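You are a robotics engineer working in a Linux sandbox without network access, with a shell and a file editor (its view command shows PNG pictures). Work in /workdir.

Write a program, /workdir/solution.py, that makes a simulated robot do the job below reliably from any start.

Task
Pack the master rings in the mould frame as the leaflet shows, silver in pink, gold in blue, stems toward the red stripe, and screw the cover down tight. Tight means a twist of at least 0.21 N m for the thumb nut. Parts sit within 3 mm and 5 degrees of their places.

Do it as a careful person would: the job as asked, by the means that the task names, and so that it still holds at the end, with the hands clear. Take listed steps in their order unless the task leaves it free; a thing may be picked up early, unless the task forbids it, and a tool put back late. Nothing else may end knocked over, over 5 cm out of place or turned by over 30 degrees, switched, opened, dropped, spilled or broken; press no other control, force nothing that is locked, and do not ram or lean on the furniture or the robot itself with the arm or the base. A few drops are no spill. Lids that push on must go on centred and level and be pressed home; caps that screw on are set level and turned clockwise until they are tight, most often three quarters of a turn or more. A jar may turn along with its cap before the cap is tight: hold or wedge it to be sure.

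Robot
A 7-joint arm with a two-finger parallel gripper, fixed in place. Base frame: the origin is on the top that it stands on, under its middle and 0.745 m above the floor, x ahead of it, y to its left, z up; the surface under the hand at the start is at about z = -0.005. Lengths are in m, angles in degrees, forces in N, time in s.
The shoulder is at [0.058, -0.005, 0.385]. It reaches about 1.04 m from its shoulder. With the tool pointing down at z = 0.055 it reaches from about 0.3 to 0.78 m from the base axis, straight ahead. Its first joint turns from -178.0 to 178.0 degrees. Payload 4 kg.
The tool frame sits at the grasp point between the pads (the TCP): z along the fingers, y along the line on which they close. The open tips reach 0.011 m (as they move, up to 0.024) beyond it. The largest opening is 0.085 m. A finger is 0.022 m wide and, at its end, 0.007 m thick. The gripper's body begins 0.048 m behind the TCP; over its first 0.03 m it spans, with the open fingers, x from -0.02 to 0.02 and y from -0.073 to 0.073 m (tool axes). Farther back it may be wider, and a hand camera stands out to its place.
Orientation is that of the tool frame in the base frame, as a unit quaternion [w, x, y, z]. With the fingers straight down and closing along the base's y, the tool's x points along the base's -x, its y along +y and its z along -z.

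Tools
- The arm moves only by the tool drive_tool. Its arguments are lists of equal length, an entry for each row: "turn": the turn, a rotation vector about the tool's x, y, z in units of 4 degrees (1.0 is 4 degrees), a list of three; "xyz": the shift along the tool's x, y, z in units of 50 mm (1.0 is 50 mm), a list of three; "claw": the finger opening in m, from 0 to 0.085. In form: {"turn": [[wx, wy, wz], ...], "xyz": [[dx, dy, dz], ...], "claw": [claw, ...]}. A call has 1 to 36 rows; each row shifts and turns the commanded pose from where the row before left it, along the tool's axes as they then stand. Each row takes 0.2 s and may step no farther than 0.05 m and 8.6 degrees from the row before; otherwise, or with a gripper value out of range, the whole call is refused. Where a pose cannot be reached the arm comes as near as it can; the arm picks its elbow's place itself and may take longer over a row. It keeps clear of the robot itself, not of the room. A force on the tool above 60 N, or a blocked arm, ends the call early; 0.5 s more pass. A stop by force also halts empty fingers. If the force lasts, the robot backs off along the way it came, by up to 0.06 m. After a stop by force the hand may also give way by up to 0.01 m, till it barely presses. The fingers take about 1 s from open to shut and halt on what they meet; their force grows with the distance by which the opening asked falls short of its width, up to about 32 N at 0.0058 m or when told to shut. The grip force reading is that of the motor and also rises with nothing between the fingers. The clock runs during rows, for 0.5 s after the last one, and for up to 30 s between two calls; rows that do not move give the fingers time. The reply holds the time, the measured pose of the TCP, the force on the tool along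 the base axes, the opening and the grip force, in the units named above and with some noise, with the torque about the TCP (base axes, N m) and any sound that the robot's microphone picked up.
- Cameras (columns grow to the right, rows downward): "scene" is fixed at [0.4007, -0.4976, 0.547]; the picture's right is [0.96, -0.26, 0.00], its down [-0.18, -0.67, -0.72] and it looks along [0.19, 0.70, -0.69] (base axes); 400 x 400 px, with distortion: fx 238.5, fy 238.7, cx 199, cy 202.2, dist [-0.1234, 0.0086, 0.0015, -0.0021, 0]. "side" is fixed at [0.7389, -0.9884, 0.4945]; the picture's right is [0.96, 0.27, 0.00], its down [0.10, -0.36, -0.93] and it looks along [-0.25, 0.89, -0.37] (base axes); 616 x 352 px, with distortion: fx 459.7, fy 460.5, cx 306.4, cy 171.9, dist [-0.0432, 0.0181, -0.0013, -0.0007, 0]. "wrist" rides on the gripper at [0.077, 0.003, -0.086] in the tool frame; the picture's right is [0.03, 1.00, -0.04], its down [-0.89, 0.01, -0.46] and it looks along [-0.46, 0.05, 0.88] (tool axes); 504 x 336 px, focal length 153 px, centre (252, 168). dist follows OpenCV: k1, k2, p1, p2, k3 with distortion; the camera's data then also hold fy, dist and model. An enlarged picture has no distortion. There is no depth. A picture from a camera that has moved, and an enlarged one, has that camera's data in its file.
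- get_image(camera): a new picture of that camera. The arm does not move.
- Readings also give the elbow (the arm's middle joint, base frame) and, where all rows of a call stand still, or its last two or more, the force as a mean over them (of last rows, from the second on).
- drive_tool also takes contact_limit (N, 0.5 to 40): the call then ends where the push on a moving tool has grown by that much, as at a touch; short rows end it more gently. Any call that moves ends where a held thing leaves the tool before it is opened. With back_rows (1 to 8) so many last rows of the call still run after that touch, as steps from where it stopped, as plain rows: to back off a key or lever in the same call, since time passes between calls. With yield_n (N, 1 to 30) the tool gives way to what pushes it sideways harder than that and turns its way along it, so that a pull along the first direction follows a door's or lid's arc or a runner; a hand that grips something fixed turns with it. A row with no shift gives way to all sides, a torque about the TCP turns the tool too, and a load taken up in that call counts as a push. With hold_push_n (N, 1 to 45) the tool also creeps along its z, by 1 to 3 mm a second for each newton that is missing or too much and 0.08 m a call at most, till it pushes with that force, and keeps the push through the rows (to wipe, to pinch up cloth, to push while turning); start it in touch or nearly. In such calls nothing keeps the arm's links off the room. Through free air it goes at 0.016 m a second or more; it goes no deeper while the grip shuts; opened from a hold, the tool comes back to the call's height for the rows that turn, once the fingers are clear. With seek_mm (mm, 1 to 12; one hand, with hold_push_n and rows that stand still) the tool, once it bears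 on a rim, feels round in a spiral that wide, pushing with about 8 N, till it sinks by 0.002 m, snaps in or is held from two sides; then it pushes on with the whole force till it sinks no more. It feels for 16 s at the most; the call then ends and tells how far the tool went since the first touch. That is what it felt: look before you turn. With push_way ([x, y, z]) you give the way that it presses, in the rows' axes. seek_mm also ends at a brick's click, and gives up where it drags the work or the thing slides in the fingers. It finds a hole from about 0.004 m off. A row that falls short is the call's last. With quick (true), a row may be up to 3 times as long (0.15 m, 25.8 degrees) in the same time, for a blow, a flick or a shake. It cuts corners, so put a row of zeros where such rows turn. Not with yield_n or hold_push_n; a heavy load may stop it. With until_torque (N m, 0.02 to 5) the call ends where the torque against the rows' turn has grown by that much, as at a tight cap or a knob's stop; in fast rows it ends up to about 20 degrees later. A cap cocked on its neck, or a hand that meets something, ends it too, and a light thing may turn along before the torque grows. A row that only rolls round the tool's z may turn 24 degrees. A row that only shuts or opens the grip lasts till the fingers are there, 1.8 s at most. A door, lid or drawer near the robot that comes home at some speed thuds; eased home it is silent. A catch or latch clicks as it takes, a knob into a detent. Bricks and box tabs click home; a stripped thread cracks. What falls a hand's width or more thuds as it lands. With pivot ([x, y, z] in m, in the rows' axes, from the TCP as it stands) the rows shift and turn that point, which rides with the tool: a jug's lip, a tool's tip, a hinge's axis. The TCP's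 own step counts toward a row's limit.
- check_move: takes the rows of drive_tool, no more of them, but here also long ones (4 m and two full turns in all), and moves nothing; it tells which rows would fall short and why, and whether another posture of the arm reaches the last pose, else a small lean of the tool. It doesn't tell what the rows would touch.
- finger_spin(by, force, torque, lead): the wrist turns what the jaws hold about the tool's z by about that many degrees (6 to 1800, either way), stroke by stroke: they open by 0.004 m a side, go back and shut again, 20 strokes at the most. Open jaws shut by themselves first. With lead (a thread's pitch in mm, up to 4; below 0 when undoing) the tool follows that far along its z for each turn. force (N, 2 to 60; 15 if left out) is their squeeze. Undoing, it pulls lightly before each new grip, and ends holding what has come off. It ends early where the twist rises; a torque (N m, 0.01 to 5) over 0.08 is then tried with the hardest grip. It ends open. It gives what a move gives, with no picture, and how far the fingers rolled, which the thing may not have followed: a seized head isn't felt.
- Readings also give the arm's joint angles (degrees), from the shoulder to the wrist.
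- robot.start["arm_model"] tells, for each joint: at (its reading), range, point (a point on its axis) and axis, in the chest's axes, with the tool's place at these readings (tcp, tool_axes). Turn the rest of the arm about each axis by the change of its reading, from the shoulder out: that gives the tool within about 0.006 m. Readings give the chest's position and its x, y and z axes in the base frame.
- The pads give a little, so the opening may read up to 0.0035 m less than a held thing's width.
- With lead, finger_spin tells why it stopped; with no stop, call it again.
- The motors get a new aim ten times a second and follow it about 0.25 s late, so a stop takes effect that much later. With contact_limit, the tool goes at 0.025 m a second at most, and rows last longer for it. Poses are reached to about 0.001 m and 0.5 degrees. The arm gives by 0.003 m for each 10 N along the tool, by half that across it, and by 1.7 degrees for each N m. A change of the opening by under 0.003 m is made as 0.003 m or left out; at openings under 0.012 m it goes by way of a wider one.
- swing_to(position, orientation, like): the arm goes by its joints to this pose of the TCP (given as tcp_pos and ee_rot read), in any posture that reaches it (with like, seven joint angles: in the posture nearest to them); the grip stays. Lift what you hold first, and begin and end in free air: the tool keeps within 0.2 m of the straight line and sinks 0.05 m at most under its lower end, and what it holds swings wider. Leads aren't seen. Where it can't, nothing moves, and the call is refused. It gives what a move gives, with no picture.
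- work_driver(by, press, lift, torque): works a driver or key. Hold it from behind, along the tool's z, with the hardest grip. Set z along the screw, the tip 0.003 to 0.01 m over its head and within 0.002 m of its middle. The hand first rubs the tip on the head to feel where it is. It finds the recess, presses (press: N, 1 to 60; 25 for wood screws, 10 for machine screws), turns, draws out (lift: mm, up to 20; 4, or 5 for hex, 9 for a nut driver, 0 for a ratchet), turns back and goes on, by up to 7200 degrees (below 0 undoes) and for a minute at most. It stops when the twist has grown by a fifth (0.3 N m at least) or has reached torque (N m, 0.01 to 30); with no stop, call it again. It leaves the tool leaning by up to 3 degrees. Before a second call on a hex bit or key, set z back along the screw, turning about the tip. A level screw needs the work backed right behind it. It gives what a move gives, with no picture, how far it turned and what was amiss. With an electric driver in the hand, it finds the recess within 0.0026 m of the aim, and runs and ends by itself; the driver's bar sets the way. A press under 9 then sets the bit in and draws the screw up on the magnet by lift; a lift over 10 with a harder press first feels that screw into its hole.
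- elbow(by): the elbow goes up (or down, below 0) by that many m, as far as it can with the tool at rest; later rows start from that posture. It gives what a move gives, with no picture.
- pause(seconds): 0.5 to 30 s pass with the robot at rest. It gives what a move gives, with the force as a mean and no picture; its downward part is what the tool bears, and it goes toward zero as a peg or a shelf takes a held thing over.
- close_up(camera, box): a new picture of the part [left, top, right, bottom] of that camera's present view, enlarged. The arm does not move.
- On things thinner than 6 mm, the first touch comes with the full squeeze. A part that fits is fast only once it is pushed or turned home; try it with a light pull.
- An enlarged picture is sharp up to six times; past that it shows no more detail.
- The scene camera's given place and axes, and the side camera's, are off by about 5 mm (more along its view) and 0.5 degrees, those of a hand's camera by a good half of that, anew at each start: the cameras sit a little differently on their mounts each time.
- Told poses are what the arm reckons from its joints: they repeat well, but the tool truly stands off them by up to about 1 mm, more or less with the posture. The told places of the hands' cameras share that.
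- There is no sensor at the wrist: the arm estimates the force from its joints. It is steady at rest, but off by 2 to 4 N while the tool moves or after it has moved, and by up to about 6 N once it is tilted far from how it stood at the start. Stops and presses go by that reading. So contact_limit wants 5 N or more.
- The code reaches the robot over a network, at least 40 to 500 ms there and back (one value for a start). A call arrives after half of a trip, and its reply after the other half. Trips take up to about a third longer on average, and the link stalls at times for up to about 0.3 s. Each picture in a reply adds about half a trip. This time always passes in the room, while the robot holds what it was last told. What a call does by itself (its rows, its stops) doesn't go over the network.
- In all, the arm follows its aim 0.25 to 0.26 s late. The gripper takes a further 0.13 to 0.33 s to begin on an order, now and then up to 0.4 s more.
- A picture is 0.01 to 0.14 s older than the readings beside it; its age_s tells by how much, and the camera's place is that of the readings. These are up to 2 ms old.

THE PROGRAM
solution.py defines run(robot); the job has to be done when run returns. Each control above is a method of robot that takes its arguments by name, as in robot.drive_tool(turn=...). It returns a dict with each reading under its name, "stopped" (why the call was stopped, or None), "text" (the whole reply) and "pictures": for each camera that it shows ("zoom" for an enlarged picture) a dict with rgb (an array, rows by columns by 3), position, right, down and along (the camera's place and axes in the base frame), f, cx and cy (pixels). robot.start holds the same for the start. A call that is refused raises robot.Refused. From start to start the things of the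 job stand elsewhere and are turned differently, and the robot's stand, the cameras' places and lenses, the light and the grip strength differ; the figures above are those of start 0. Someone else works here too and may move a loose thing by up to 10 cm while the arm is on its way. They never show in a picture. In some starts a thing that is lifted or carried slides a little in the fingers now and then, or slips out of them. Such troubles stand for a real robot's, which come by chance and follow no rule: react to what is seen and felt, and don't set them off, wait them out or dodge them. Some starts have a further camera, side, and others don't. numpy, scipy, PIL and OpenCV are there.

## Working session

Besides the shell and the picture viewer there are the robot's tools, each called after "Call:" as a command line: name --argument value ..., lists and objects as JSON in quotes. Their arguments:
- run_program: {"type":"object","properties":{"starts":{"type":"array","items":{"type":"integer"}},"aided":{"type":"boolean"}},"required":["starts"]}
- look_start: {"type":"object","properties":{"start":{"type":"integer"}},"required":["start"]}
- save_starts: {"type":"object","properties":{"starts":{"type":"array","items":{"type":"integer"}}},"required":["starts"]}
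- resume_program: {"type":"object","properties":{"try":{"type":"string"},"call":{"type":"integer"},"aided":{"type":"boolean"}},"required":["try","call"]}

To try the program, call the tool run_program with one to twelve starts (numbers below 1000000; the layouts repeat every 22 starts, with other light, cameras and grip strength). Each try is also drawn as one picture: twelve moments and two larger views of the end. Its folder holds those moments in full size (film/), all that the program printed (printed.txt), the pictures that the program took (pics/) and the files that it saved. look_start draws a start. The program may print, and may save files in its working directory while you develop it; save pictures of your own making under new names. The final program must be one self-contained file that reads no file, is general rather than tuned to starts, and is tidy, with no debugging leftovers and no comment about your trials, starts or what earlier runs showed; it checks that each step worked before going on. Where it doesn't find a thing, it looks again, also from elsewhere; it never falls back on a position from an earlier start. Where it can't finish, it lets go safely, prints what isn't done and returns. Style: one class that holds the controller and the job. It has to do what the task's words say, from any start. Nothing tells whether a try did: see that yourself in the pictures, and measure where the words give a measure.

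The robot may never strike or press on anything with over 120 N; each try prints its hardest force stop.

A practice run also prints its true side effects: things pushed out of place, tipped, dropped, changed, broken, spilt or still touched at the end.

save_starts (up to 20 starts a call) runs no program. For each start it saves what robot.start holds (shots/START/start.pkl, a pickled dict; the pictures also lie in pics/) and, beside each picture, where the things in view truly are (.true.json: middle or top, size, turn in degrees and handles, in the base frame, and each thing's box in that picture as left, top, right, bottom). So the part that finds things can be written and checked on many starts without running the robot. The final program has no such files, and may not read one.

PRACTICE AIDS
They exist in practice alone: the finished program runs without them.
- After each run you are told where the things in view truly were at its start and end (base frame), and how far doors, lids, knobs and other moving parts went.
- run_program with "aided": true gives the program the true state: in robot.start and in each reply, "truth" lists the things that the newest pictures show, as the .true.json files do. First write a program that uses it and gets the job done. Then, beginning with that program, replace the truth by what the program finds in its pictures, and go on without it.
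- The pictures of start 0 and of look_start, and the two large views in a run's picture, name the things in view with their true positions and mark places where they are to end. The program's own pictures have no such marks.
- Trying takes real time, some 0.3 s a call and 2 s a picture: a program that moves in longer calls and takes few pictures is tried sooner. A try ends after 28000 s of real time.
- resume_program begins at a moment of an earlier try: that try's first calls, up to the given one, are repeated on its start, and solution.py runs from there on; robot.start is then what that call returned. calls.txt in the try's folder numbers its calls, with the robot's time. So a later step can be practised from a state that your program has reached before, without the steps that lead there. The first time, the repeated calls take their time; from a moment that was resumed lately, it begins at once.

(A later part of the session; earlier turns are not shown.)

```bash
cd /workdir && wc -l src/*.py dev/*.py tools/*.py && cat src/00_head.py src/10_shapes.py
```

```text
  158 src/00_head.py
  116 src/10_shapes.py
  278 src/20_vision.py
  129 src/30_motion.py
  130 src/40_paths.py
  136 src/50_survey.py
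  207 src/60_finding.py
  235 src/70_handling.py
   53 src/80_job.py
    3 src/99_run.py
   79 dev/base.py
   47 dev/dbg.py
   34 dev/e1.py
   48 dev/e2.py
   16 dev/e3.py
    8 dev/t_full.py
   23 dev/t_probe.py
    9 dev/t_survey.py
   48 tools/geo.py
   21 tools/maps.py
   15 tools/mont.py
   35 tools/off.py
   13 tools/sh.py
    7 tools/truth.py
 1848 total
"""Packs two master rings in a double mould frame and screws the cover down."""
import itertools
from collections import namedtuple
from types import SimpleNamespace

import cv2
import numpy as np
from scipy import fft, ndimage
from scipy.spatial.transform import Rotation

MM = 1e-3
X, Y, Z = np.eye(3)
DOWN = np.diag([1.0, -1.0, -1.0, 1.0])

# The parts' proportions in mm; their common scale is measured on the base.
# A part's origin is the middle of its top face, and its -y faces the stripe.
SIZE = {
    "base": (184.0, 120.0, 13.0),
    "frame": (170.4, 92.9, 18.4),
    "cover": (170.4, 92.9, 4.6),
    "bed": (44.6, 69.8, 11.5),
    "pad": (44.5, 69.7, 6.6),
    "ring": (22.0, 22.0, 6.0),
    "pin": (7.4, 7.4, 38.6),
    "nut": (28.2, 28.2, 14.5),
    "block": (166.0, 43.0, 15.5),
}
STUD_X, STUD_HEIGHT, PIN_Y, HOLE_DEPTH = 75.6, 41.0, 36.9, 7.4
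WINDOW_X, WINDOW = 31.5, (45.7, 70.9)
RECESS_Y, RECESS, RECESS_DEPTH, STEM = 11.5, 23.7, 6.0, 38.7
KNOB, KNOB_HEIGHT = 23.0, 21.5
ROUND, KEYED = ("pin", "nut"), ("base", "bed", "ring")
# How high the tops of the parts that wait on rests are over the table.
RAISED = {"pad": 19.0, "ring": 26.0, "pin": 42.0}

# How each kind is held and put in: the turns of the hand on it, the hand's greatest tilt, how
# deep the fingers take it, how high over its seat it meets the mould, and how near to its
# seat it has to get before it is let go (degrees and mm).
Handling = namedtuple("Handling", "yaws tilt depth entry release")
HANDLING = {
    "pin": Handling(range(0, 360, 15), 50, 12.0, HOLE_DEPTH, 2.5),
    "frame": Handling((90, 270), 40, 15.0, STUD_HEIGHT, 3.0),
    "bed": Handling((0, 90, 180, 270), 10, 4.5, 18.4, 15.0),
    "ring": Handling((90, 270), 15, 3.5, RECESS_DEPTH, 5.2),
    "pad": Handling((0, 90, 180, 270), 5, 3.3, 6.9, 5.4),
    "cover": Handling(range(0, 360, 15), 40, 15.0, 22.6, 3.0),
    "nut": Handling(range(0, 360, 15), 50, 9.0, 9.0, 4.0),
}
NUDGES = MM * np.array([(0, 0, 0), (0, 0, 0), (0.6, 0, 0), (-0.6, 0, 0), (0, 0.6, 0), (0, -0.6, 0)])
PITCH = 1.25

# The robot's own measures in m.
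OPEN = 0.085
SHOULDER = np.array([0.06, 0.0, 0.385])
UPPER_ARM, FOREARM, WRIST = 0.4208, 0.3144, 0.3095
NEAREST, FARTHEST = 0.252, 0.728
STAND = (((-0.095, -0.125, 0.06), (0.118, 0.214, 0.1)),
         ((0.015, -0.045, 0.1), (0.105, 0.045, 0.3)),
         ((-0.095, 0.125, 0.1), (-0.03, 0.195, 1.0)))

# The grid on which the room is mapped.
CELL, CORNER, CELLS = 0.01, np.array([-0.6, -1.2, -0.04]), (190, 240, 56)


class Job:
    """The controller and the job."""

    class Trouble(Exception):
        """A step did not work out."""

    class Lost(Exception):
        """A part is nowhere to be seen."""

    def __init__(self, robot):
        self.robot = robot
        self.tool = self.joints = self.gap = self.reply = None
        self.note(robot.start)
        self.claw = OPEN
        model, chest = robot.start["arm_model"], self.shift(*robot.start["chest position"])
        chest[:3, :3] = np.transpose(robot.start["chest axes"])
        tool = self.shift(*model["tcp"])
        tool[:3, :3] = Rotation.from_matrix(np.transpose(model["tool_axes"])).as_matrix()
        self.arm = SimpleNamespace(
            at=np.array(model["at"]), limits=np.add(model["range"], (1, -1)).T,
            points=self.apply(chest, model["point"]), axes=model["axis"] @ chest[:3, :3].T,
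            tool=chest @ tool)
        self.lens = self.develop(robot.start["pictures"]["wrist"])
        self.mount = self.inverse(self.tool) @ self.lens.told
        self.correction = np.eye(4)
        self.unit, self.table = MM, -5 * MM
        self.parts, self.rests = [], []
        self.base = self.held = self.grip = None
        self.heights = self.field = None
        self.spectra, self.skins = {}, {}

    # ------------------------------------------------------------ geometry

    @staticmethod
    def turn(axis, degrees):
        pose = np.eye(4)
        pose[:3, :3] = cv2.Rodrigues(np.radians(degrees) * np.asarray(axis, float))[0]
        return pose

    @staticmethod
    def shift(x, y, z):
        pose = np.eye(4)
        pose[:3, 3] = x, y, z
        return pose

    @classmethod
    def motion(cls, step):
        """The pose for a shift in mm and a rotation vector in degrees."""
        return cls.shift(*np.multiply(step[:3], MM)) @ cls.turn(step[3:6], 1.0)

    @staticmethod
    def apply(pose, points):
        return np.asarray(points) @ pose[:3, :3].T + pose[:3, 3]

    @staticmethod
    def inverse(pose):
        out = np.eye(4)
        out[:3, :3] = pose[:3, :3].T
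        out[:3, 3] = -pose[:3, 3] @ pose[:3, :3]
        return out

    @staticmethod
    def rotation_vector(pose):
        return Rotation.from_matrix(pose[:3, :3]).as_rotvec(degrees=True)

    @staticmethod
    def bearing(vector):
        return np.degrees(np.arctan2(vector[1], vector[0]))

    @staticmethod
    def wrap(degrees):
        return (degrees + 180.0) % 360.0 - 180.0

    @classmethod
    def difference(cls, first, second):
        """The distance in m and the angle in degrees between two poses."""
        step = cls.inverse(first) @ second
        return np.linalg.norm(step[:3, 3]), np.linalg.norm(cls.rotation_vector(step))

    @classmethod
    def attitude(cls, heading, tilt, roll):
        """The tool pointing down and by tilt toward a heading, its camera side rolled from it."""
        return cls.turn(Z, heading) @ cls.turn(Y, -tilt) @ cls.turn(Z, roll) @ DOWN

    @classmethod
    def above(cls, pose, height):
        return cls.shift(0, 0, height) @ pose

    @classmethod
    def box(cls, pose, low, high):
        """A box as its inverse pose and its half sizes."""
        low, high = np.asarray(low, float), np.asarray(high, float)
        return cls.inverse(pose @ cls.shift(*(low + high) / 2)), np.abs(high - low) / 2

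    # -------------------------------------------------------------- shapes

    @staticmethod
    def line(start, end, count):
        """Edge samples, each a point and its tangent."""
        start, along = np.asarray(start, float), np.subtract(end, start)
        steps = (np.arange(count)[:, None] + 0.5) / count
        return np.hstack([start + steps * along,
                          np.tile(along / np.linalg.norm(along), (count, 1))])

    @staticmethod
    def circle(x, y, z, diameter, count, middle=0.0, span=360.0):
        angle = np.radians(middle + span * ((np.arange(count) + 0.5) / count - 0.5))
        cos, sin, zero = np.cos(angle), np.sin(angle), np.zeros(count)
        return np.column_stack([x + diameter / 2 * cos, y + diameter / 2 * sin, z + zero,
                                -sin, cos, zero])

    @classmethod
    def rectangle(cls, x, y, width, length, pitch):
        corners = [np.array([x + i * width / 2, y + j * length / 2, 0.0])
                   for i, j in ((1, -1), (1, 1), (-1, 1), (-1, -1), (1, -1))]
        return np.vstack([cls.line(a, b, max(2, int(np.linalg.norm(b - a) / pitch)))
                          for a, b in zip(corners, corners[1:])])

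    @classmethod
    def rod(cls, start, end, diameter, count, eye):
        """The two sides of a rod as seen from the eye."""
        side = np.cross(np.subtract(end, start), eye - start)
        side *= diameter / 2 / (np.linalg.norm(side) + 1e-9)
        return np.vstack([cls.line(start + s * side, end + s * side, count) for s in (1, -1)])

    def edges(self, kind, eye):
        """Groups of edge samples that a part shows to an eye, in mm in its own frame."""
        width, length, height = SIZE[kind]
        circle, rectangle = self.circle, self.rectangle
        facing = self.bearing(eye)
        if kind == "base":
            return [rectangle(0, 0, width, length, 6), rectangle(0, -54.3, 175.5, 8.2, 5),
                    np.vstack([circle(0, s * PIN_Y, 0, 8.1, 14) for s in (1, -1)]),
                    np.vstack([circle(s * STUD_X, 0, STUD_HEIGHT, 6.1, 12) for s in (1, -1)])]
        if kind in ("frame", "cover"):
            holes = [circle(s * STUD_X, 0, 0, 9.2, 12) for s in (1, -1)]
            holes += [circle(0, s * PIN_Y, 0, 8.1, 12) for s in (1, -1)]
            groups = [rectangle(0, 0, width, length, 6), np.vstack(holes)]
            windows = [rectangle(s * WINDOW_X, 0, *WINDOW, 5) for s in (1, -1)]
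            return groups + windows if kind == "frame" else groups
        if kind == "bed":
            groove = [self.line((x, -31.2, 0), (x, -1, 0), 12) for x in (2.15, -2.15)]
            return [rectangle(0, 0, width, length, 3), np.vstack(groove),
                    circle(0, RECESS_Y, 0, RECESS, 36, 90, 330)]
        if kind == "ring":
            return [np.vstack([circle(0, 0, -1.0, 21.8, 30, facing + 180, 200),
                               circle(0, 0, -0.8, 17.4, 24, facing, 200)]),
                    self.rod((0, -13, -3), (0, -STEM, -3), 2.6, 14, eye),
                    self.line((-0.8, -STEM, -3), (0.8, -STEM, -3), 3)]
        if kind == "nut":
            return [circle(0, 0, 0, width, 48), circle(0, 0, 0, 8.0, 24)]
        if kind == "pin":
            return [circle(0, 0, 0, 5.7, 20),
                    self.rod((0, 0, -2), (0, 0, 2 - height), width, 16, eye)]
        return [rectangle(0, 0, width, length, 3 if kind == "pad" else 5)]

    def extent(self, kind):
        """How far a part reaches from its origin, seen from above."""
        width, length, _ = SIZE[kind]
        return self.unit * {"ring": STEM, "pin": width / 2,
                            "nut": width / 2}.get(kind, np.hypot(width, length) / 2)

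    def boxes(self, kind, pose):
        """The boxes that fill a part."""
        x, y, height = np.divide(SIZE[kind], (2, 2, 1))
        spans = [((-x, -y, -height), (x, y, 0))]
        if kind == "base":
            spans += [((s * STUD_X - 4, -4, 0), (s * STUD_X + 4, 4, STUD_HEIGHT))
                      for s in (1, -1)]
        elif kind == "cover":
            spans.append(((-KNOB / 2, -KNOB / 2, 0), (KNOB / 2, KNOB / 2, KNOB_HEIGHT)))
        elif kind == "ring":
            spans.append(((-1.3, -STEM, -4.3), (1.3, -y, -1.7)))
        elif kind == "frame":
            inner, outer = WINDOW_X - WINDOW[0] / 2, WINDOW_X + WINDOW[0] / 2
            spans = [((-inner, -y, -height), (inner, y, 0))]
            for s in (1, -1):
                spans += [((s * outer, -y, -height), (s * x, y, 0)),
                          ((-x, s * WINDOW[1] / 2, -height), (x, s * y, 0))]
        return [self.box(pose, *np.multiply(span, self.unit)) for span in spans]

    @staticmethod
    def tip(gap):
        """How far the finger tips reach beyond the TCP at an opening."""
        return min(0.024, np.sqrt(0.05715 ** 2 - (gap / 2 - 0.0055) ** 2) - 0.03256)

    @classmethod
    def hand_spans(cls, gap):
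        """The hand as boxes in the tool frame; the first four are the fingers' ends."""
        y, tip = gap / 2, cls.tip(gap)
        finger = [((-0.011, y, tip - 0.038), (0.011, y + 0.0075, tip)),
                  ((-0.009, y + 0.007, tip - 0.04), (0.009, y + 0.016, tip - 0.006)),
                  ((-0.02, y * 0.6, tip - 0.065), (0.02, y + 0.03, tip - 0.039))]
        spans = [np.multiply(span, (1, s, 1)) for span in finger for s in (1, -1)]
        reach = 0.062 + y / 4
        return spans + [((-0.02, -reach, -0.095), (0.02, reach, tip - 0.06)),
                        ((-0.04, -0.04, -0.15), (0.04, 0.04, -0.07)),
                        ((-0.068, -0.025, -0.13), (-0.04, 0.025, -0.08)),
                        ((-0.045, -0.045, -0.34), (0.045, 0.045, -0.15)),
                        ((0.04, -0.048, -0.175), (0.085, 0.048, -0.13)),
                        ((0.04, -0.028, -0.13), (0.1, 0.028, -0.075))]

    def scenery(self, without=()):
        """The boxes of the stand and of every known thing that is not in the hand."""
        boxes = [self.box(np.eye(4), *span) for span in STAND] + self.rests
        for part in self.parts:
            if part is not self.held and not any(part is other for other in without):
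                boxes += self.boxes(part.kind, part.pose)
        return boxes
```

```bash
cd /workdir && cat src/20_vision.py src/60_finding.py
```

```text
    # -------------------------------------------------------------- vision

    @staticmethod
    def camera_pose(picture):
        pose = np.eye(4)
        axes = np.column_stack([picture["right"], picture["down"], picture["along"]])
        pose[:3, :3] = Rotation.from_matrix(axes).as_matrix()
        pose[:3, 3] = picture["position"]
        return pose

    def develop(self, picture):
        """Turns a picture of the wrist camera into a view to measure in."""
        rgb = np.asarray(picture["rgb"], np.float32)
        tone = np.sqrt(cv2.GaussianBlur(rgb, (0, 0), 0.8) + 4.0)
        noise = np.median(np.linalg.norm(tone[:, 2:] - tone[:, :-2], axis=2)) / 2
        return SimpleNamespace(rgb=rgb, tone=tone, noise=max(noise, 0.04), f=picture["f"],
                               centre=np.array([picture["cx"], picture["cy"]]) - 0.5,
                               size=np.array(rgb.shape[1::-1]), gap=self.gap,
                               told=self.camera_pose(picture))

    def look(self, points=None):
        """A new view, enlarged as far as it still holds these points."""
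        if points is None:
            return self.develop(self.robot.get_image(camera="wrist")["pictures"]["wrist"])
        size = self.lens.size
        pixels = np.clip(self.project(self.foresee(self.tool), points), 0, size)
        low, high = pixels.min(axis=0), pixels.max(axis=0)
        half = size / 2 * max(((high - low) / size).max(), 1 / 6)
        middle = np.clip((low + high) / 2, half, size - half)
        box = [int(round(side)) for side in np.r_[middle - half, middle + half]]
        return self.develop(self.robot.close_up(camera="wrist", box=box)["pictures"]["zoom"])

    def foresee(self, tool):
        """What the camera would cover with the tool at a pose."""
        return SimpleNamespace(**{**vars(self.lens), "told": tool @ self.mount, "gap": self.gap})

    def around(self, centre, radius):
        return self.circle(*centre, 2 * radius, 16)[:, :3]

    def eye(self, view):
        return view.told @ self.correction

    def tool_in(self, view):
        return view.told @ self.inverse(self.mount)

    def project(self, view, points, eye=None):
        local = self.apply(self.inverse(self.eye(view) if eye is None else eye), points)
        return local[..., :2] / np.maximum(local[..., 2:], 1e-3) * view.f + view.centre

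    def homography(self, view, corner, height, pitch):
        """Maps the cells of a level grid to a view's pixels."""
        grid = np.array([[pitch, 0, corner[0]], [0, pitch, corner[1]], [0, 0, height], [0, 0, 1]])
        lens = np.array([[view.f, 0, view.centre[0]], [0, view.f, view.centre[1]], [0, 0, 1]])
        return lens @ self.inverse(self.eye(view))[:3] @ grid

    def blockers(self, view, part=None):
        """The boxes that may stand between the camera and a part."""
        tool = self.tool_in(view)
        boxes = [self.box(tool, *span) for span in self.hand_spans(view.gap)[:8]]
        if self.held is not None and self.held is not part:
            boxes += self.boxes(self.held.kind, tool @ self.grip)
        return boxes + self.scenery([part])

    def visible(self, view, points, boxes):
        pixels = self.project(view, points)
        seen = np.all((pixels > 3) & (pixels < view.size - 4), axis=1)
        eye = self.eye(view)[:3, 3]
        end = 1 - 2 * MM / np.linalg.norm(points - eye, axis=1)
        for inverse, half in boxes:
            start = self.apply(inverse, eye)
            ray = self.apply(inverse, points) - start + 1e-12
            near = (-np.sign(ray) * (half + 0.7 * MM) - start) / ray
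            far = (np.sign(ray) * (half + 0.7 * MM) - start) / ray
            seen &= np.maximum(near.max(axis=1), 0) >= np.minimum(far.min(axis=1), end)
        return seen

    @staticmethod
    def sample(image, pixels):
        pixels = pixels.astype(np.float32)
        return cv2.remap(image, pixels[..., 0], pixels[..., 1], cv2.INTER_LINEAR,
                         borderMode=cv2.BORDER_REPLICATE)

    def match_edges(self, view, kind, pose, boxes, reach):
        """Pairs each visible edge sample with the likeliest edge within reach pixels."""
        groups = self.edges(kind, self.apply(self.inverse(pose), self.eye(view)[:3, 3]) / self.unit)
        model = np.vstack(groups)
        points = self.apply(pose, model[:, :3] * self.unit)
        pixels = self.project(view, points)
        tangent = self.project(view, points + 1e-4 * model[:, 3:] @ pose[:3, :3].T) - pixels
        tangent /= np.linalg.norm(tangent, axis=1, keepdims=True) + 1e-12
        normal = tangent[:, ::-1] * (-1, 1)
        steps = np.arange(-reach - 1, reach + 1.01, 0.5)
        across = pixels[:, None] + steps[:, None] * normal[:, None]
        left, middle, right = (self.sample(view.tone, across + s * tangent[:, None])
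                               for s in (-1, 0, 1))
        profile = (left + middle + right) / 3
        slope = np.linalg.norm(profile[:, 2:] - profile[:, :-2], axis=2)
        askew = np.linalg.norm(right - left, axis=2)[:, 2:-2] / 2
        before, here, after = slope[:, :-2], slope[:, 1:-1], slope[:, 2:]
        peak = (here >= before) & (here > after) & (here > 2.2 * view.noise) & (here > 1.7 * askew)
        offset = steps[2:-2] + 0.25 * (before - after) / np.minimum(before - 2 * here + after, -1e-6)
        offset = np.where(peak, offset, 1e3)
        rank = np.sqrt(here) * np.exp(-(offset / reach) ** 2)
        rows, best = np.arange(len(model)), rank.argmax(axis=1)
        seen = self.visible(view, points, boxes)
        return SimpleNamespace(
            model=model[:, :3], normal=normal, seen=seen, miss=np.abs(offset).min(axis=1),
            target=pixels + offset[rows, best][:, None] * normal,
            weight=seen * peak[rows, best] * np.minimum(1, here[rows, best] / (8 * view.noise)),
            group=np.repeat(np.arange(len(groups)), [len(group) for group in groups]))

    def fit(self, sightings, kind, freedom, part=None, reaches=(4, 3, 2, 2), pose=None,
            pivot=None, calibrate=False):
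        """Moves a part's model onto its edges in some views, and returns its pose.

        sightings are pairs of a view and the pose that the part seems to have in it.
        freedom holds the expected shifts (mm) and turns (degrees) from pose, along the
        axes of pivot. With calibrate, the scale and the camera's mounting are fitted too.
        """
        views = [view for view, _ in sightings]
        pose = sightings[-1][1] if pose is None else pose
        pivot = pose if pivot is None else pivot
        inner, unit, correction = self.inverse(pivot) @ pose, self.unit, self.correction
        spread = np.r_[freedom, np.multiply((0.05, 4, 4, 4, 0.5, 0.5, 0.5), calibrate)]
        free = np.flatnonzero(spread)
        boxes = [self.blockers(view, part) for view in views]

        def unpack(state):
            return (pivot @ self.motion(state[:6]) @ inner, unit * (1 + state[6]),
                    correction @ self.motion(state[7:]))

        def misses(state, matches):
            place, scale, mounting = unpack(state)
            return np.concatenate([
                ((self.project(view, self.apply(place, match.model * scale), view.told @ mounting)
                  - match.target) * match.normal).sum(axis=1)
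                for view, match in zip(views, matches)])

        def improve(state, matches, tolerance):
            trust = np.concatenate([match.weight for match in matches])
            error = misses(state, matches)
            slopes = np.column_stack([
                (misses(state + 1e-3 * spread * (np.arange(13) == i), matches) - error) / 1e-3
                for i in free])
            for _ in range(4):
                weighted = slopes.T * trust / (1 + (error / tolerance) ** 2)
                step = -np.linalg.solve(weighted @ slopes + np.eye(len(free)),
                                        weighted @ error + state[free] / spread[free])
                state[free] += step * spread[free]
                error = error + slopes @ step

        found = np.zeros(13)
        if len(views) > 1:
            own = [self.match_edges(view, kind, seeming, blocking, 2)
                   for (view, seeming), blocking in zip(sightings, boxes)]
            for pixels in (100, 10, 2):
                improve(found, own, pixels)
        for reach in reaches:
            pose, self.unit, self.correction = unpack(found)
            improve(found, [self.match_edges(view, kind, pose, blocking, reach)
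                            for view, blocking in zip(views, boxes)], 0.3 * reach)
        pose, self.unit, self.correction = unpack(found)
        return pose

    def support(self, view, kind, pose, part=None):
        """For each group of a part's edges: the share found in the view, or nan if hidden."""
        match = self.match_edges(view, kind, pose, self.blockers(view, part), 3)
        depth = self.apply(self.inverse(self.eye(view)), pose[:3, 3])[2]
        found = match.miss < np.clip(0.45 * MM * view.f / depth, 1.0, 2.0)
        shares = []
        for index in range(match.group.max() + 1):
            group = match.group == index
            seen = match.seen & group
            shares.append(found[seen].mean() if seen.sum() > 0.25 * group.sum() else np.nan)
        return np.array(shares)

    def colour(self, view, pose, points):
        pixels = self.project(view, self.apply(pose, np.asarray(points)[:, :3] * self.unit))
        return self.sample(view.rgb, pixels[None])[0] + 1.0

    def tint(self, view, kind, pose):
        """The log ratios red to green and blue to green of a rubber part or a ring."""
        if kind == "ring":
            points = np.vstack([self.line((0, -14, -2), (0, -36, -2), 30),
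                                self.circle(0, 0, 0, 19.7, 50)])
            colours = self.colour(view, pose, points)
            colours = colours[np.argsort(colours.sum(axis=1))[20:]]
        else:
            colours = self.colour(view, pose, self.rectangle(0, 0, 34, 58, 4))
        return np.median(np.log(colours[:, (0, 2)] / colours[:, 1:2]), axis=0)

    def rubber_colour(self, view, pose):
        red, blue = self.tint(view, "pad", pose)
        if blue - red > 0.25:
            return "blue"
        return "pink" if red > 0.2 and blue + red / 2 > -0.18 else None

    def likeness(self, view, kind, pose, part=None):
        """How well a view shows a part of this kind at this pose, from 0 to 1."""
        shares = self.support(view, kind, pose, part)
        if kind in ("base", "ring"):
            shares = shares[:2]
        if np.isnan(shares).sum() * 2 > len(shares) or (part is None and np.isnan(shares).any()):
            return 0.0
        score = (np.nanmean(shares) + np.nanmin(shares)) / 2
        if kind == "cover" and np.nan_to_num(self.support(view, "frame", pose, part)[2:]).mean() > 0.5:
            return 0.0
        if kind == "pad":
            recess = [np.nan_to_num(self.support(view, "bed", pose @ self.turn(Z, yaw), part)[1:]).mean()
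                      for yaw in (0, 180)]
            if max(recess) > 0.5 or self.rubber_colour(view, pose) is None:
                return 0.0
        if kind == "base" and part is None:
            stripe, plate = (np.median(self.colour(view, pose, self.line((-80, y, 0), (80, y, 0), 30)),
                                       axis=0) for y in (-54.3, -20))
            if stripe[0] / stripe[1] < 1.4 * plate[0] / plate[1]:
                return 0.0
        return score

    def templates(self, kind, pitch, cells):
        """The spectra of a part's top edges at all its turns, as doubled-angle fields."""
        key = kind, pitch, cells, round(self.unit, 5)
        if key not in self.spectra:
            model = np.vstack(self.edges(kind, 1e4 * Z))
            model = model[(np.abs(model[:, 2]) < 3.5) & (model[:, 5] == 0)]
            points = (model[:, 0] + 1j * model[:, 1]) * self.unit / pitch
            field = (model[:, 3] + 1j * model[:, 4]) ** 2 / len(model)
            span = 0 if kind in ROUND else 360 if kind in KEYED else 180
            count = max(1, int(np.radians(span) * np.abs(points).max() / 2.5))
            self.spectra = {key: []}
            for yaw in np.arange(count) * span / count:
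                spin = np.exp(1j * np.radians(yaw))
                image = np.zeros((cells, cells), np.complex64)
                at = np.round(points * spin)
                np.add.at(image, (at.imag.astype(int), at.real.astype(int)), -field * spin ** 2)
                self.spectra[key].append((yaw, np.conj(fft.fft2(image))))
        return self.spectra[key]

    def detect(self, view, kind, centre, radius, part=None, most=3):
        """Finds parts of a kind whose top is near the height of centre, within radius of it.

        Returns (likeness, pose) pairs, the best first.
        """
        fine = np.linalg.norm(self.eye(view)[:3, 3] - centre) / view.f < 0.8 * MM and radius < 0.17
        pitch = {"pin": 0.4, "ring": 0.7 if fine else 1.0, "nut": 1.0, "bed": 1.5,
                 "pad": 1.5, "base": 2.0 if part else 3.0}.get(kind, 2.0) * MM
        cells = fft.next_fast_len(int(2 * (radius + self.extent(kind)) / pitch))
        corner = np.asarray(centre[:2]) - pitch * cells / 2
        mapping = self.homography(view, corner, centre[2], pitch)
        flags = cv2.INTER_LINEAR | cv2.WARP_INVERSE_MAP
        shrink = pitch * view.f / np.linalg.norm(self.eye(view)[:3, 3] - centre)
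        tone = cv2.GaussianBlur(view.tone, (0, 0), max(0.1, 0.5 * shrink))
        flat = cv2.warpPerspective(tone, mapping, (cells, cells), flags=flags,
                                   borderValue=(np.nan,) * 3)
        down, across = np.nan_to_num(np.gradient(flat, axis=(0, 1)))
        field = ((across + 1j * down) ** 2).sum(axis=2)
        power = cv2.GaussianBlur(np.abs(field), (0, 0), 1.5)
        field /= (np.abs(field) + power) / 2 + (3 * view.noise) ** 2
        spectrum = fft.fft2(ndimage.gaussian_filter(field, 0.7).astype(np.complex64))
        best, yaws = np.zeros((2, cells, cells), np.float32)
        for yaw, template in self.templates(kind, pitch, cells):
            score = fft.ifft2(spectrum * template).real
            yaws[score > best] = yaw
            best = np.maximum(best, score)
        apart = 2 * int(0.4 * min(SIZE[kind][:2]) * self.unit / pitch) + 1
        rows, columns = np.nonzero((best == ndimage.maximum_filter(best, apart)) & (best > 0.25))
        inside = np.hypot(rows - cells / 2, columns - cells / 2) * pitch <= radius
        rows, columns = rows[inside], columns[inside]
        found = []
        for i in np.argsort(-best[rows, columns])[:most]:
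            x, y = corner + pitch * np.array([columns[i], rows[i]])
            pose = self.shift(x, y, centre[2]) @ self.turn(Z, yaws[rows[i], columns[i]])
            rise = 0 if kind in ("pin", "ring") else 15 if kind == "base" and not part else 3
            freedom = (9, 9, rise, 0, 0, 0 if kind in ROUND else 9)
            pose = self.fit([(view, pose)], kind, freedom, part, (max(3, round(2 * shrink)), 3, 2))
            found.append((self.likeness(view, kind, pose, part), pose))
        return sorted(found, key=lambda hit: -hit[0])

    # ------------------------------------------------------------- finding

    def vantage(self, part, attitudes=None, unlike=(), distance=0.2):
        """A tool pose from which a part is seen well, and differently than from other poses."""
        target, boxes, load = part.pose[:3, 3], self.scenery(), self.load()
        if attitudes is None:
            attitudes = [self.attitude(self.bearing(target - SHOULDER), tilt, roll)
                         for tilt in (-15, 0, 15, 30, 45, 60) for roll in range(-135, 136, 45)]
        others = [target - (tool @ self.mount)[:3, 3] for tool in unlike]
        rays = itertools.product((0.1, -0.2, -0.45), (0, 0.45, -0.45), (1,))
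        options = []
        for attitude, ray, times in itertools.product(attitudes, rays, (1, 1.3, 1.7, 2.2)):
            sight, tool = attitude[:3, :3] @ ray / np.linalg.norm(ray), attitude.copy()
            tool[:3, 3] = target - sight * distance * times - attitude[:3, :3] @ self.mount[:3, 3]
            apart = [np.linalg.norm(sight - other / np.linalg.norm(other)) for other in others]
            options.append((2 * times + 8 * (1 + sight[2]) + self.difference(self.tool, tool)[1] / 150
                            + sum(20 * max(0, 0.42 - angle) for angle in apart), tool))

        def drawbacks(tool):
            strain = self.strain(tool)
            if np.isinf(strain):
                return strain
            view = self.foresee(tool)
            eye = self.eye(view)[:3, 3]
            model = np.vstack(self.edges(part.kind, self.apply(self.inverse(part.pose), eye)))
            seen = self.visible(view, self.apply(part.pose, model[:, :3] * self.unit),
                                self.blockers(view, part))
            screened = self.room(np.linspace(eye, target, 30)[:-3]).min() < 0.015
            low = max(0, self.table + 0.1 - tool[2, 3])
            return (strain + 8 * (1 - seen.mean()) + 5 * screened + 500 * low
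                    + 3 * self.risk(tool, self.gap, boxes, [load], 20 * MM))

        tool = self.cheapest(options, drawbacks, 30)
        if tool is None:
            raise self.Trouble(f"the {part.kind} cannot be looked at")
        return tool

    def sight(self, part, radius):
        """Looks for a part within radius of its pose. Returns a view and a pose, or None."""
        centre, kind = part.pose[:3, 3], part.kind
        view = self.look(self.around(centre, radius + self.extent(kind)))
        freedom = (3, 3, 1, 0, 0, 0 if kind in ROUND else 3)
        near = self.fit([(view, part.pose)], kind, freedom, part, (6, 4, 3, 2))
        hits = [(self.likeness(view, kind, near, part) + 0.03, near)]
        if hits[0][0] < 0.9:
            hits += self.detect(view, kind, centre, radius, part, most=5)
        for score, pose in sorted(hits, key=lambda hit: -hit[0]):
            colour = self.rubber_colour(view, pose) if kind in ("bed", "pad") else part.colour
            if score > 0.6 and part.colour in (None, colour) and not self.taken(part, view, pose):
                part.colour = colour
                if kind not in KEYED and pose[:3, 0] @ part.pose[:3, 0] < 0:
                    pose = pose @ self.turn(Z, 180)
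                return view, pose
        return None

    def taken(self, part, view, pose):
        """Whether what a view shows at a pose is a known twin of the part."""
        eye = self.eye(view)[:3, 3]
        ray = (pose[:3, 3] - eye) / np.linalg.norm(pose[:3, 3] - eye)
        return any(other is not part and other.kind == part.kind
                   and np.linalg.norm(np.cross(other.pose[:3, 3] - eye, ray)) < 0.012
                   for other in self.parts)

    def relocate(self, part, pose):
        """Notes a part's new pose; what sits on the base goes along with it."""
        if part is self.base:
            for other in self.parts:
                if other.seat is not None and other is not part:
                    other.pose = pose @ self.inverse(part.pose) @ other.pose
        part.pose = pose

    def measure(self, part, sightings, tilt=0):
        freedom = (9, 9, 9, tilt, tilt, 0 if part.kind in ROUND else 9)
        self.relocate(part, self.fit(sightings, part.kind, freedom, part))
        return min(self.likeness(view, part.kind, part.pose, part) for view, _ in sightings)

    def inspect(self, part, radius):
        """Looks at a part from two sides and measures it. Tells whether it is there."""
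        sightings, tools = [], []
        while len(sightings) < 2 and len(tools) < 2 + len(sightings):
            tools.append(self.vantage(part, None, tools, max(0.2, 2 * (radius + self.extent(part.kind)))))
            self.travel(tools[-1])
            sighting = self.sight(part, radius)
            if sighting:
                sightings.append(sighting)
                self.relocate(part, sighting[1])
                radius = 0.02
        if len(sightings) < 2 or self.measure(part, sightings) < 0.55:
            return False
        if part.kind == "ring":
            part.warmth = np.mean([self.tint(view, "ring", part.pose) @ (1, -1) for view, _ in sightings])
        bottom = part.pose[2, 3] - SIZE[part.kind][2] * self.unit - self.table
        return part is self.base or -3 * MM < bottom < 0.06

    @staticmethod
    def new_part(kind, pose):
        return SimpleNamespace(kind=kind, pose=pose, colour=None, seat=None, warmth=0.0)

    def find_base(self, views):
        """Finds the base, and measures the parts' scale and the camera's mounting on it."""
        for pose in self.candidates("base", views, self.level("base"))[:3]:
            base, sightings = self.new_part("base", pose), []
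            heading = self.bearing(pose[:3, 3] - SHOULDER)
            for roll, distance in ((0, 0.42), (-120, 0.24), (-40, 0.2), (40, 0.3), (120, 0.2)):
                attitudes = [self.attitude(heading, tilt, roll) for tilt in (0, 10)]
                self.travel(self.vantage(base, attitudes, distance=distance))
                view = self.look(self.around(base.pose[:3, 3], 0.125 if sightings else 0.2))
                hits = [hit for rise in (-0.035, 0, 0.035) for hit in self.detect(
                    view, "base", base.pose[:3, 3] + Z * rise * distance, 0.12)]
                score, seeming = max(hits, key=lambda hit: hit[0], default=(0, None))
                if score > 0.6:
                    if np.linalg.norm((seeming - base.pose)[:2, 3]) > 0.025:
                        sightings = []
                    sightings.append((view, seeming))
                    base.pose = self.above(seeming, pose[2, 3] - seeming[2, 3])
            if len(sightings) > 3 and self.calibrate(base, sightings):
                base.seat, self.base = np.eye(4), base
                self.parts.append(base)
                return True
            self.unit, self.correction = MM, np.eye(4)
        return False

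    def calibrate(self, base, sightings):
        def agreed():
            return min(self.likeness(view, "base", base.pose) for view, _ in sightings) > 0.6

        base.pose = self.fit(sightings, "base", (20, 20, 20, 0, 0, 9), calibrate=True)
        if not agreed():
            return False
        sightings = [(view, base.pose) for view, _ in sightings]
        felt = self.above(base.pose, self.probe(base.pose, 12 * MM))
        base.pose = self.fit(sightings, "base", (9, 9, 0, 0, 0, 9), pose=felt, calibrate=True)
        self.table = base.pose[2, 3] - SIZE["base"][2] * self.unit
        return agreed()

    def probe(self, pose, margin, force=6):
        """Presses the shut fingers on a face, and returns how far above pose they met it."""
        gap, boxes = self.claw, self.scenery()[:len(STAND)]
        tools = [self.above(pose @ self.turn(Z, yaw) @ DOWN, self.tip(0)) for yaw in (0, 90, 180, 270)]
        tool = self.cheapest([(self.difference(self.tool, tool)[1] / 200, tool) for tool in tools],
                             lambda tool: self.strain(tool) + self.risk(tool, 0, boxes))
        if tool is None:
            raise self.Trouble("the base is out of reach")
        self.travel(self.above(tool, 0.06))
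        self.set_claw(0)
        self.feel(self.above(tool, margin), 5 * MM, 12)
        self.feel(self.above(tool, -margin), 1 * MM, force)
        self.rest()
        height = self.tool[2, 3] - tool[2, 3]
        self.move(self.above(tool, 0.06))
        self.set_claw(gap)
        return height

    def gather(self, kind, poses, count, radius=0.03):
        """Inspects poses until there are count parts of a kind. Tells whether there are."""
        for pose in poses:
            if len(self.every(kind)) == count:
                break
            part = self.new_part(kind, pose)
            if kind not in ROUND and any(self.lies_on(part, other) for other in self.parts):
                continue
            try:
                if self.inspect(part, radius):
                    self.parts.append(part)
            except self.Trouble:
                continue
        return len(self.every(kind)) == count

    def lies_on(self, part, other, margin=0.0):
        """Whether a part's middle is within the outline of another."""
        offset = np.abs(self.apply(self.inverse(other.pose), part.pose[:3, 3]))[:2]
        return part is not other and np.all(offset < np.multiply(SIZE[other.kind][:2], self.unit / 2) + margin)

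    def every(self, kind):
        return [part for part in self.parts if part.kind == kind]

    def take_stock(self):
        """Finds the base and all the parts, looking again from elsewhere for any that lack."""
        wanted = {"frame": 1, "cover": 1, "nut": 2, "bed": 2, "pad": 2, "ring": 2, "block": 1}
        for roll in (0, 25, -25):
            sweeps, views = self.survey(roll)
            if self.base is None:
                self.heights = self.relief(sweeps)
                self.map_room(0.08)
                if not self.find_base(views):
                    continue
                self.heights = self.relief(sweeps)
            for kind, count in wanted.items():
                if len(self.every(kind)) < count:
                    poses = self.candidates(kind, views, self.level(kind))[:count + 3]
                    self.gather(kind, poses, count)
            for block in self.every("block"):
                middle = self.shift(*block.pose[:2, 3], self.level("pin"))
                self.gather("pin", [middle] * 3, 2, self.extent("block"))
            lacking = [kind for kind, count in {**wanted, "pin": 2}.items()
                       if len(self.every(kind)) < count]
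            if not lacking:
                break
        else:
            raise self.Trouble("not found: " + ", ".join(lacking if self.base else ["base"]))
        silver, gold = sorted(self.every("ring"), key=lambda ring: ring.warmth)
        silver.colour, gold.colour = "silver", "gold"
        for part in self.every("ring") + self.every("pad"):
            x, y, height = np.divide(SIZE[part.kind], (2, 2, 1)) * self.unit
            self.rests.append(self.box(part.pose, (-x, -y, self.table - part.pose[2, 3]), (x, y, -height)))
        self.map_room(0.03)
```

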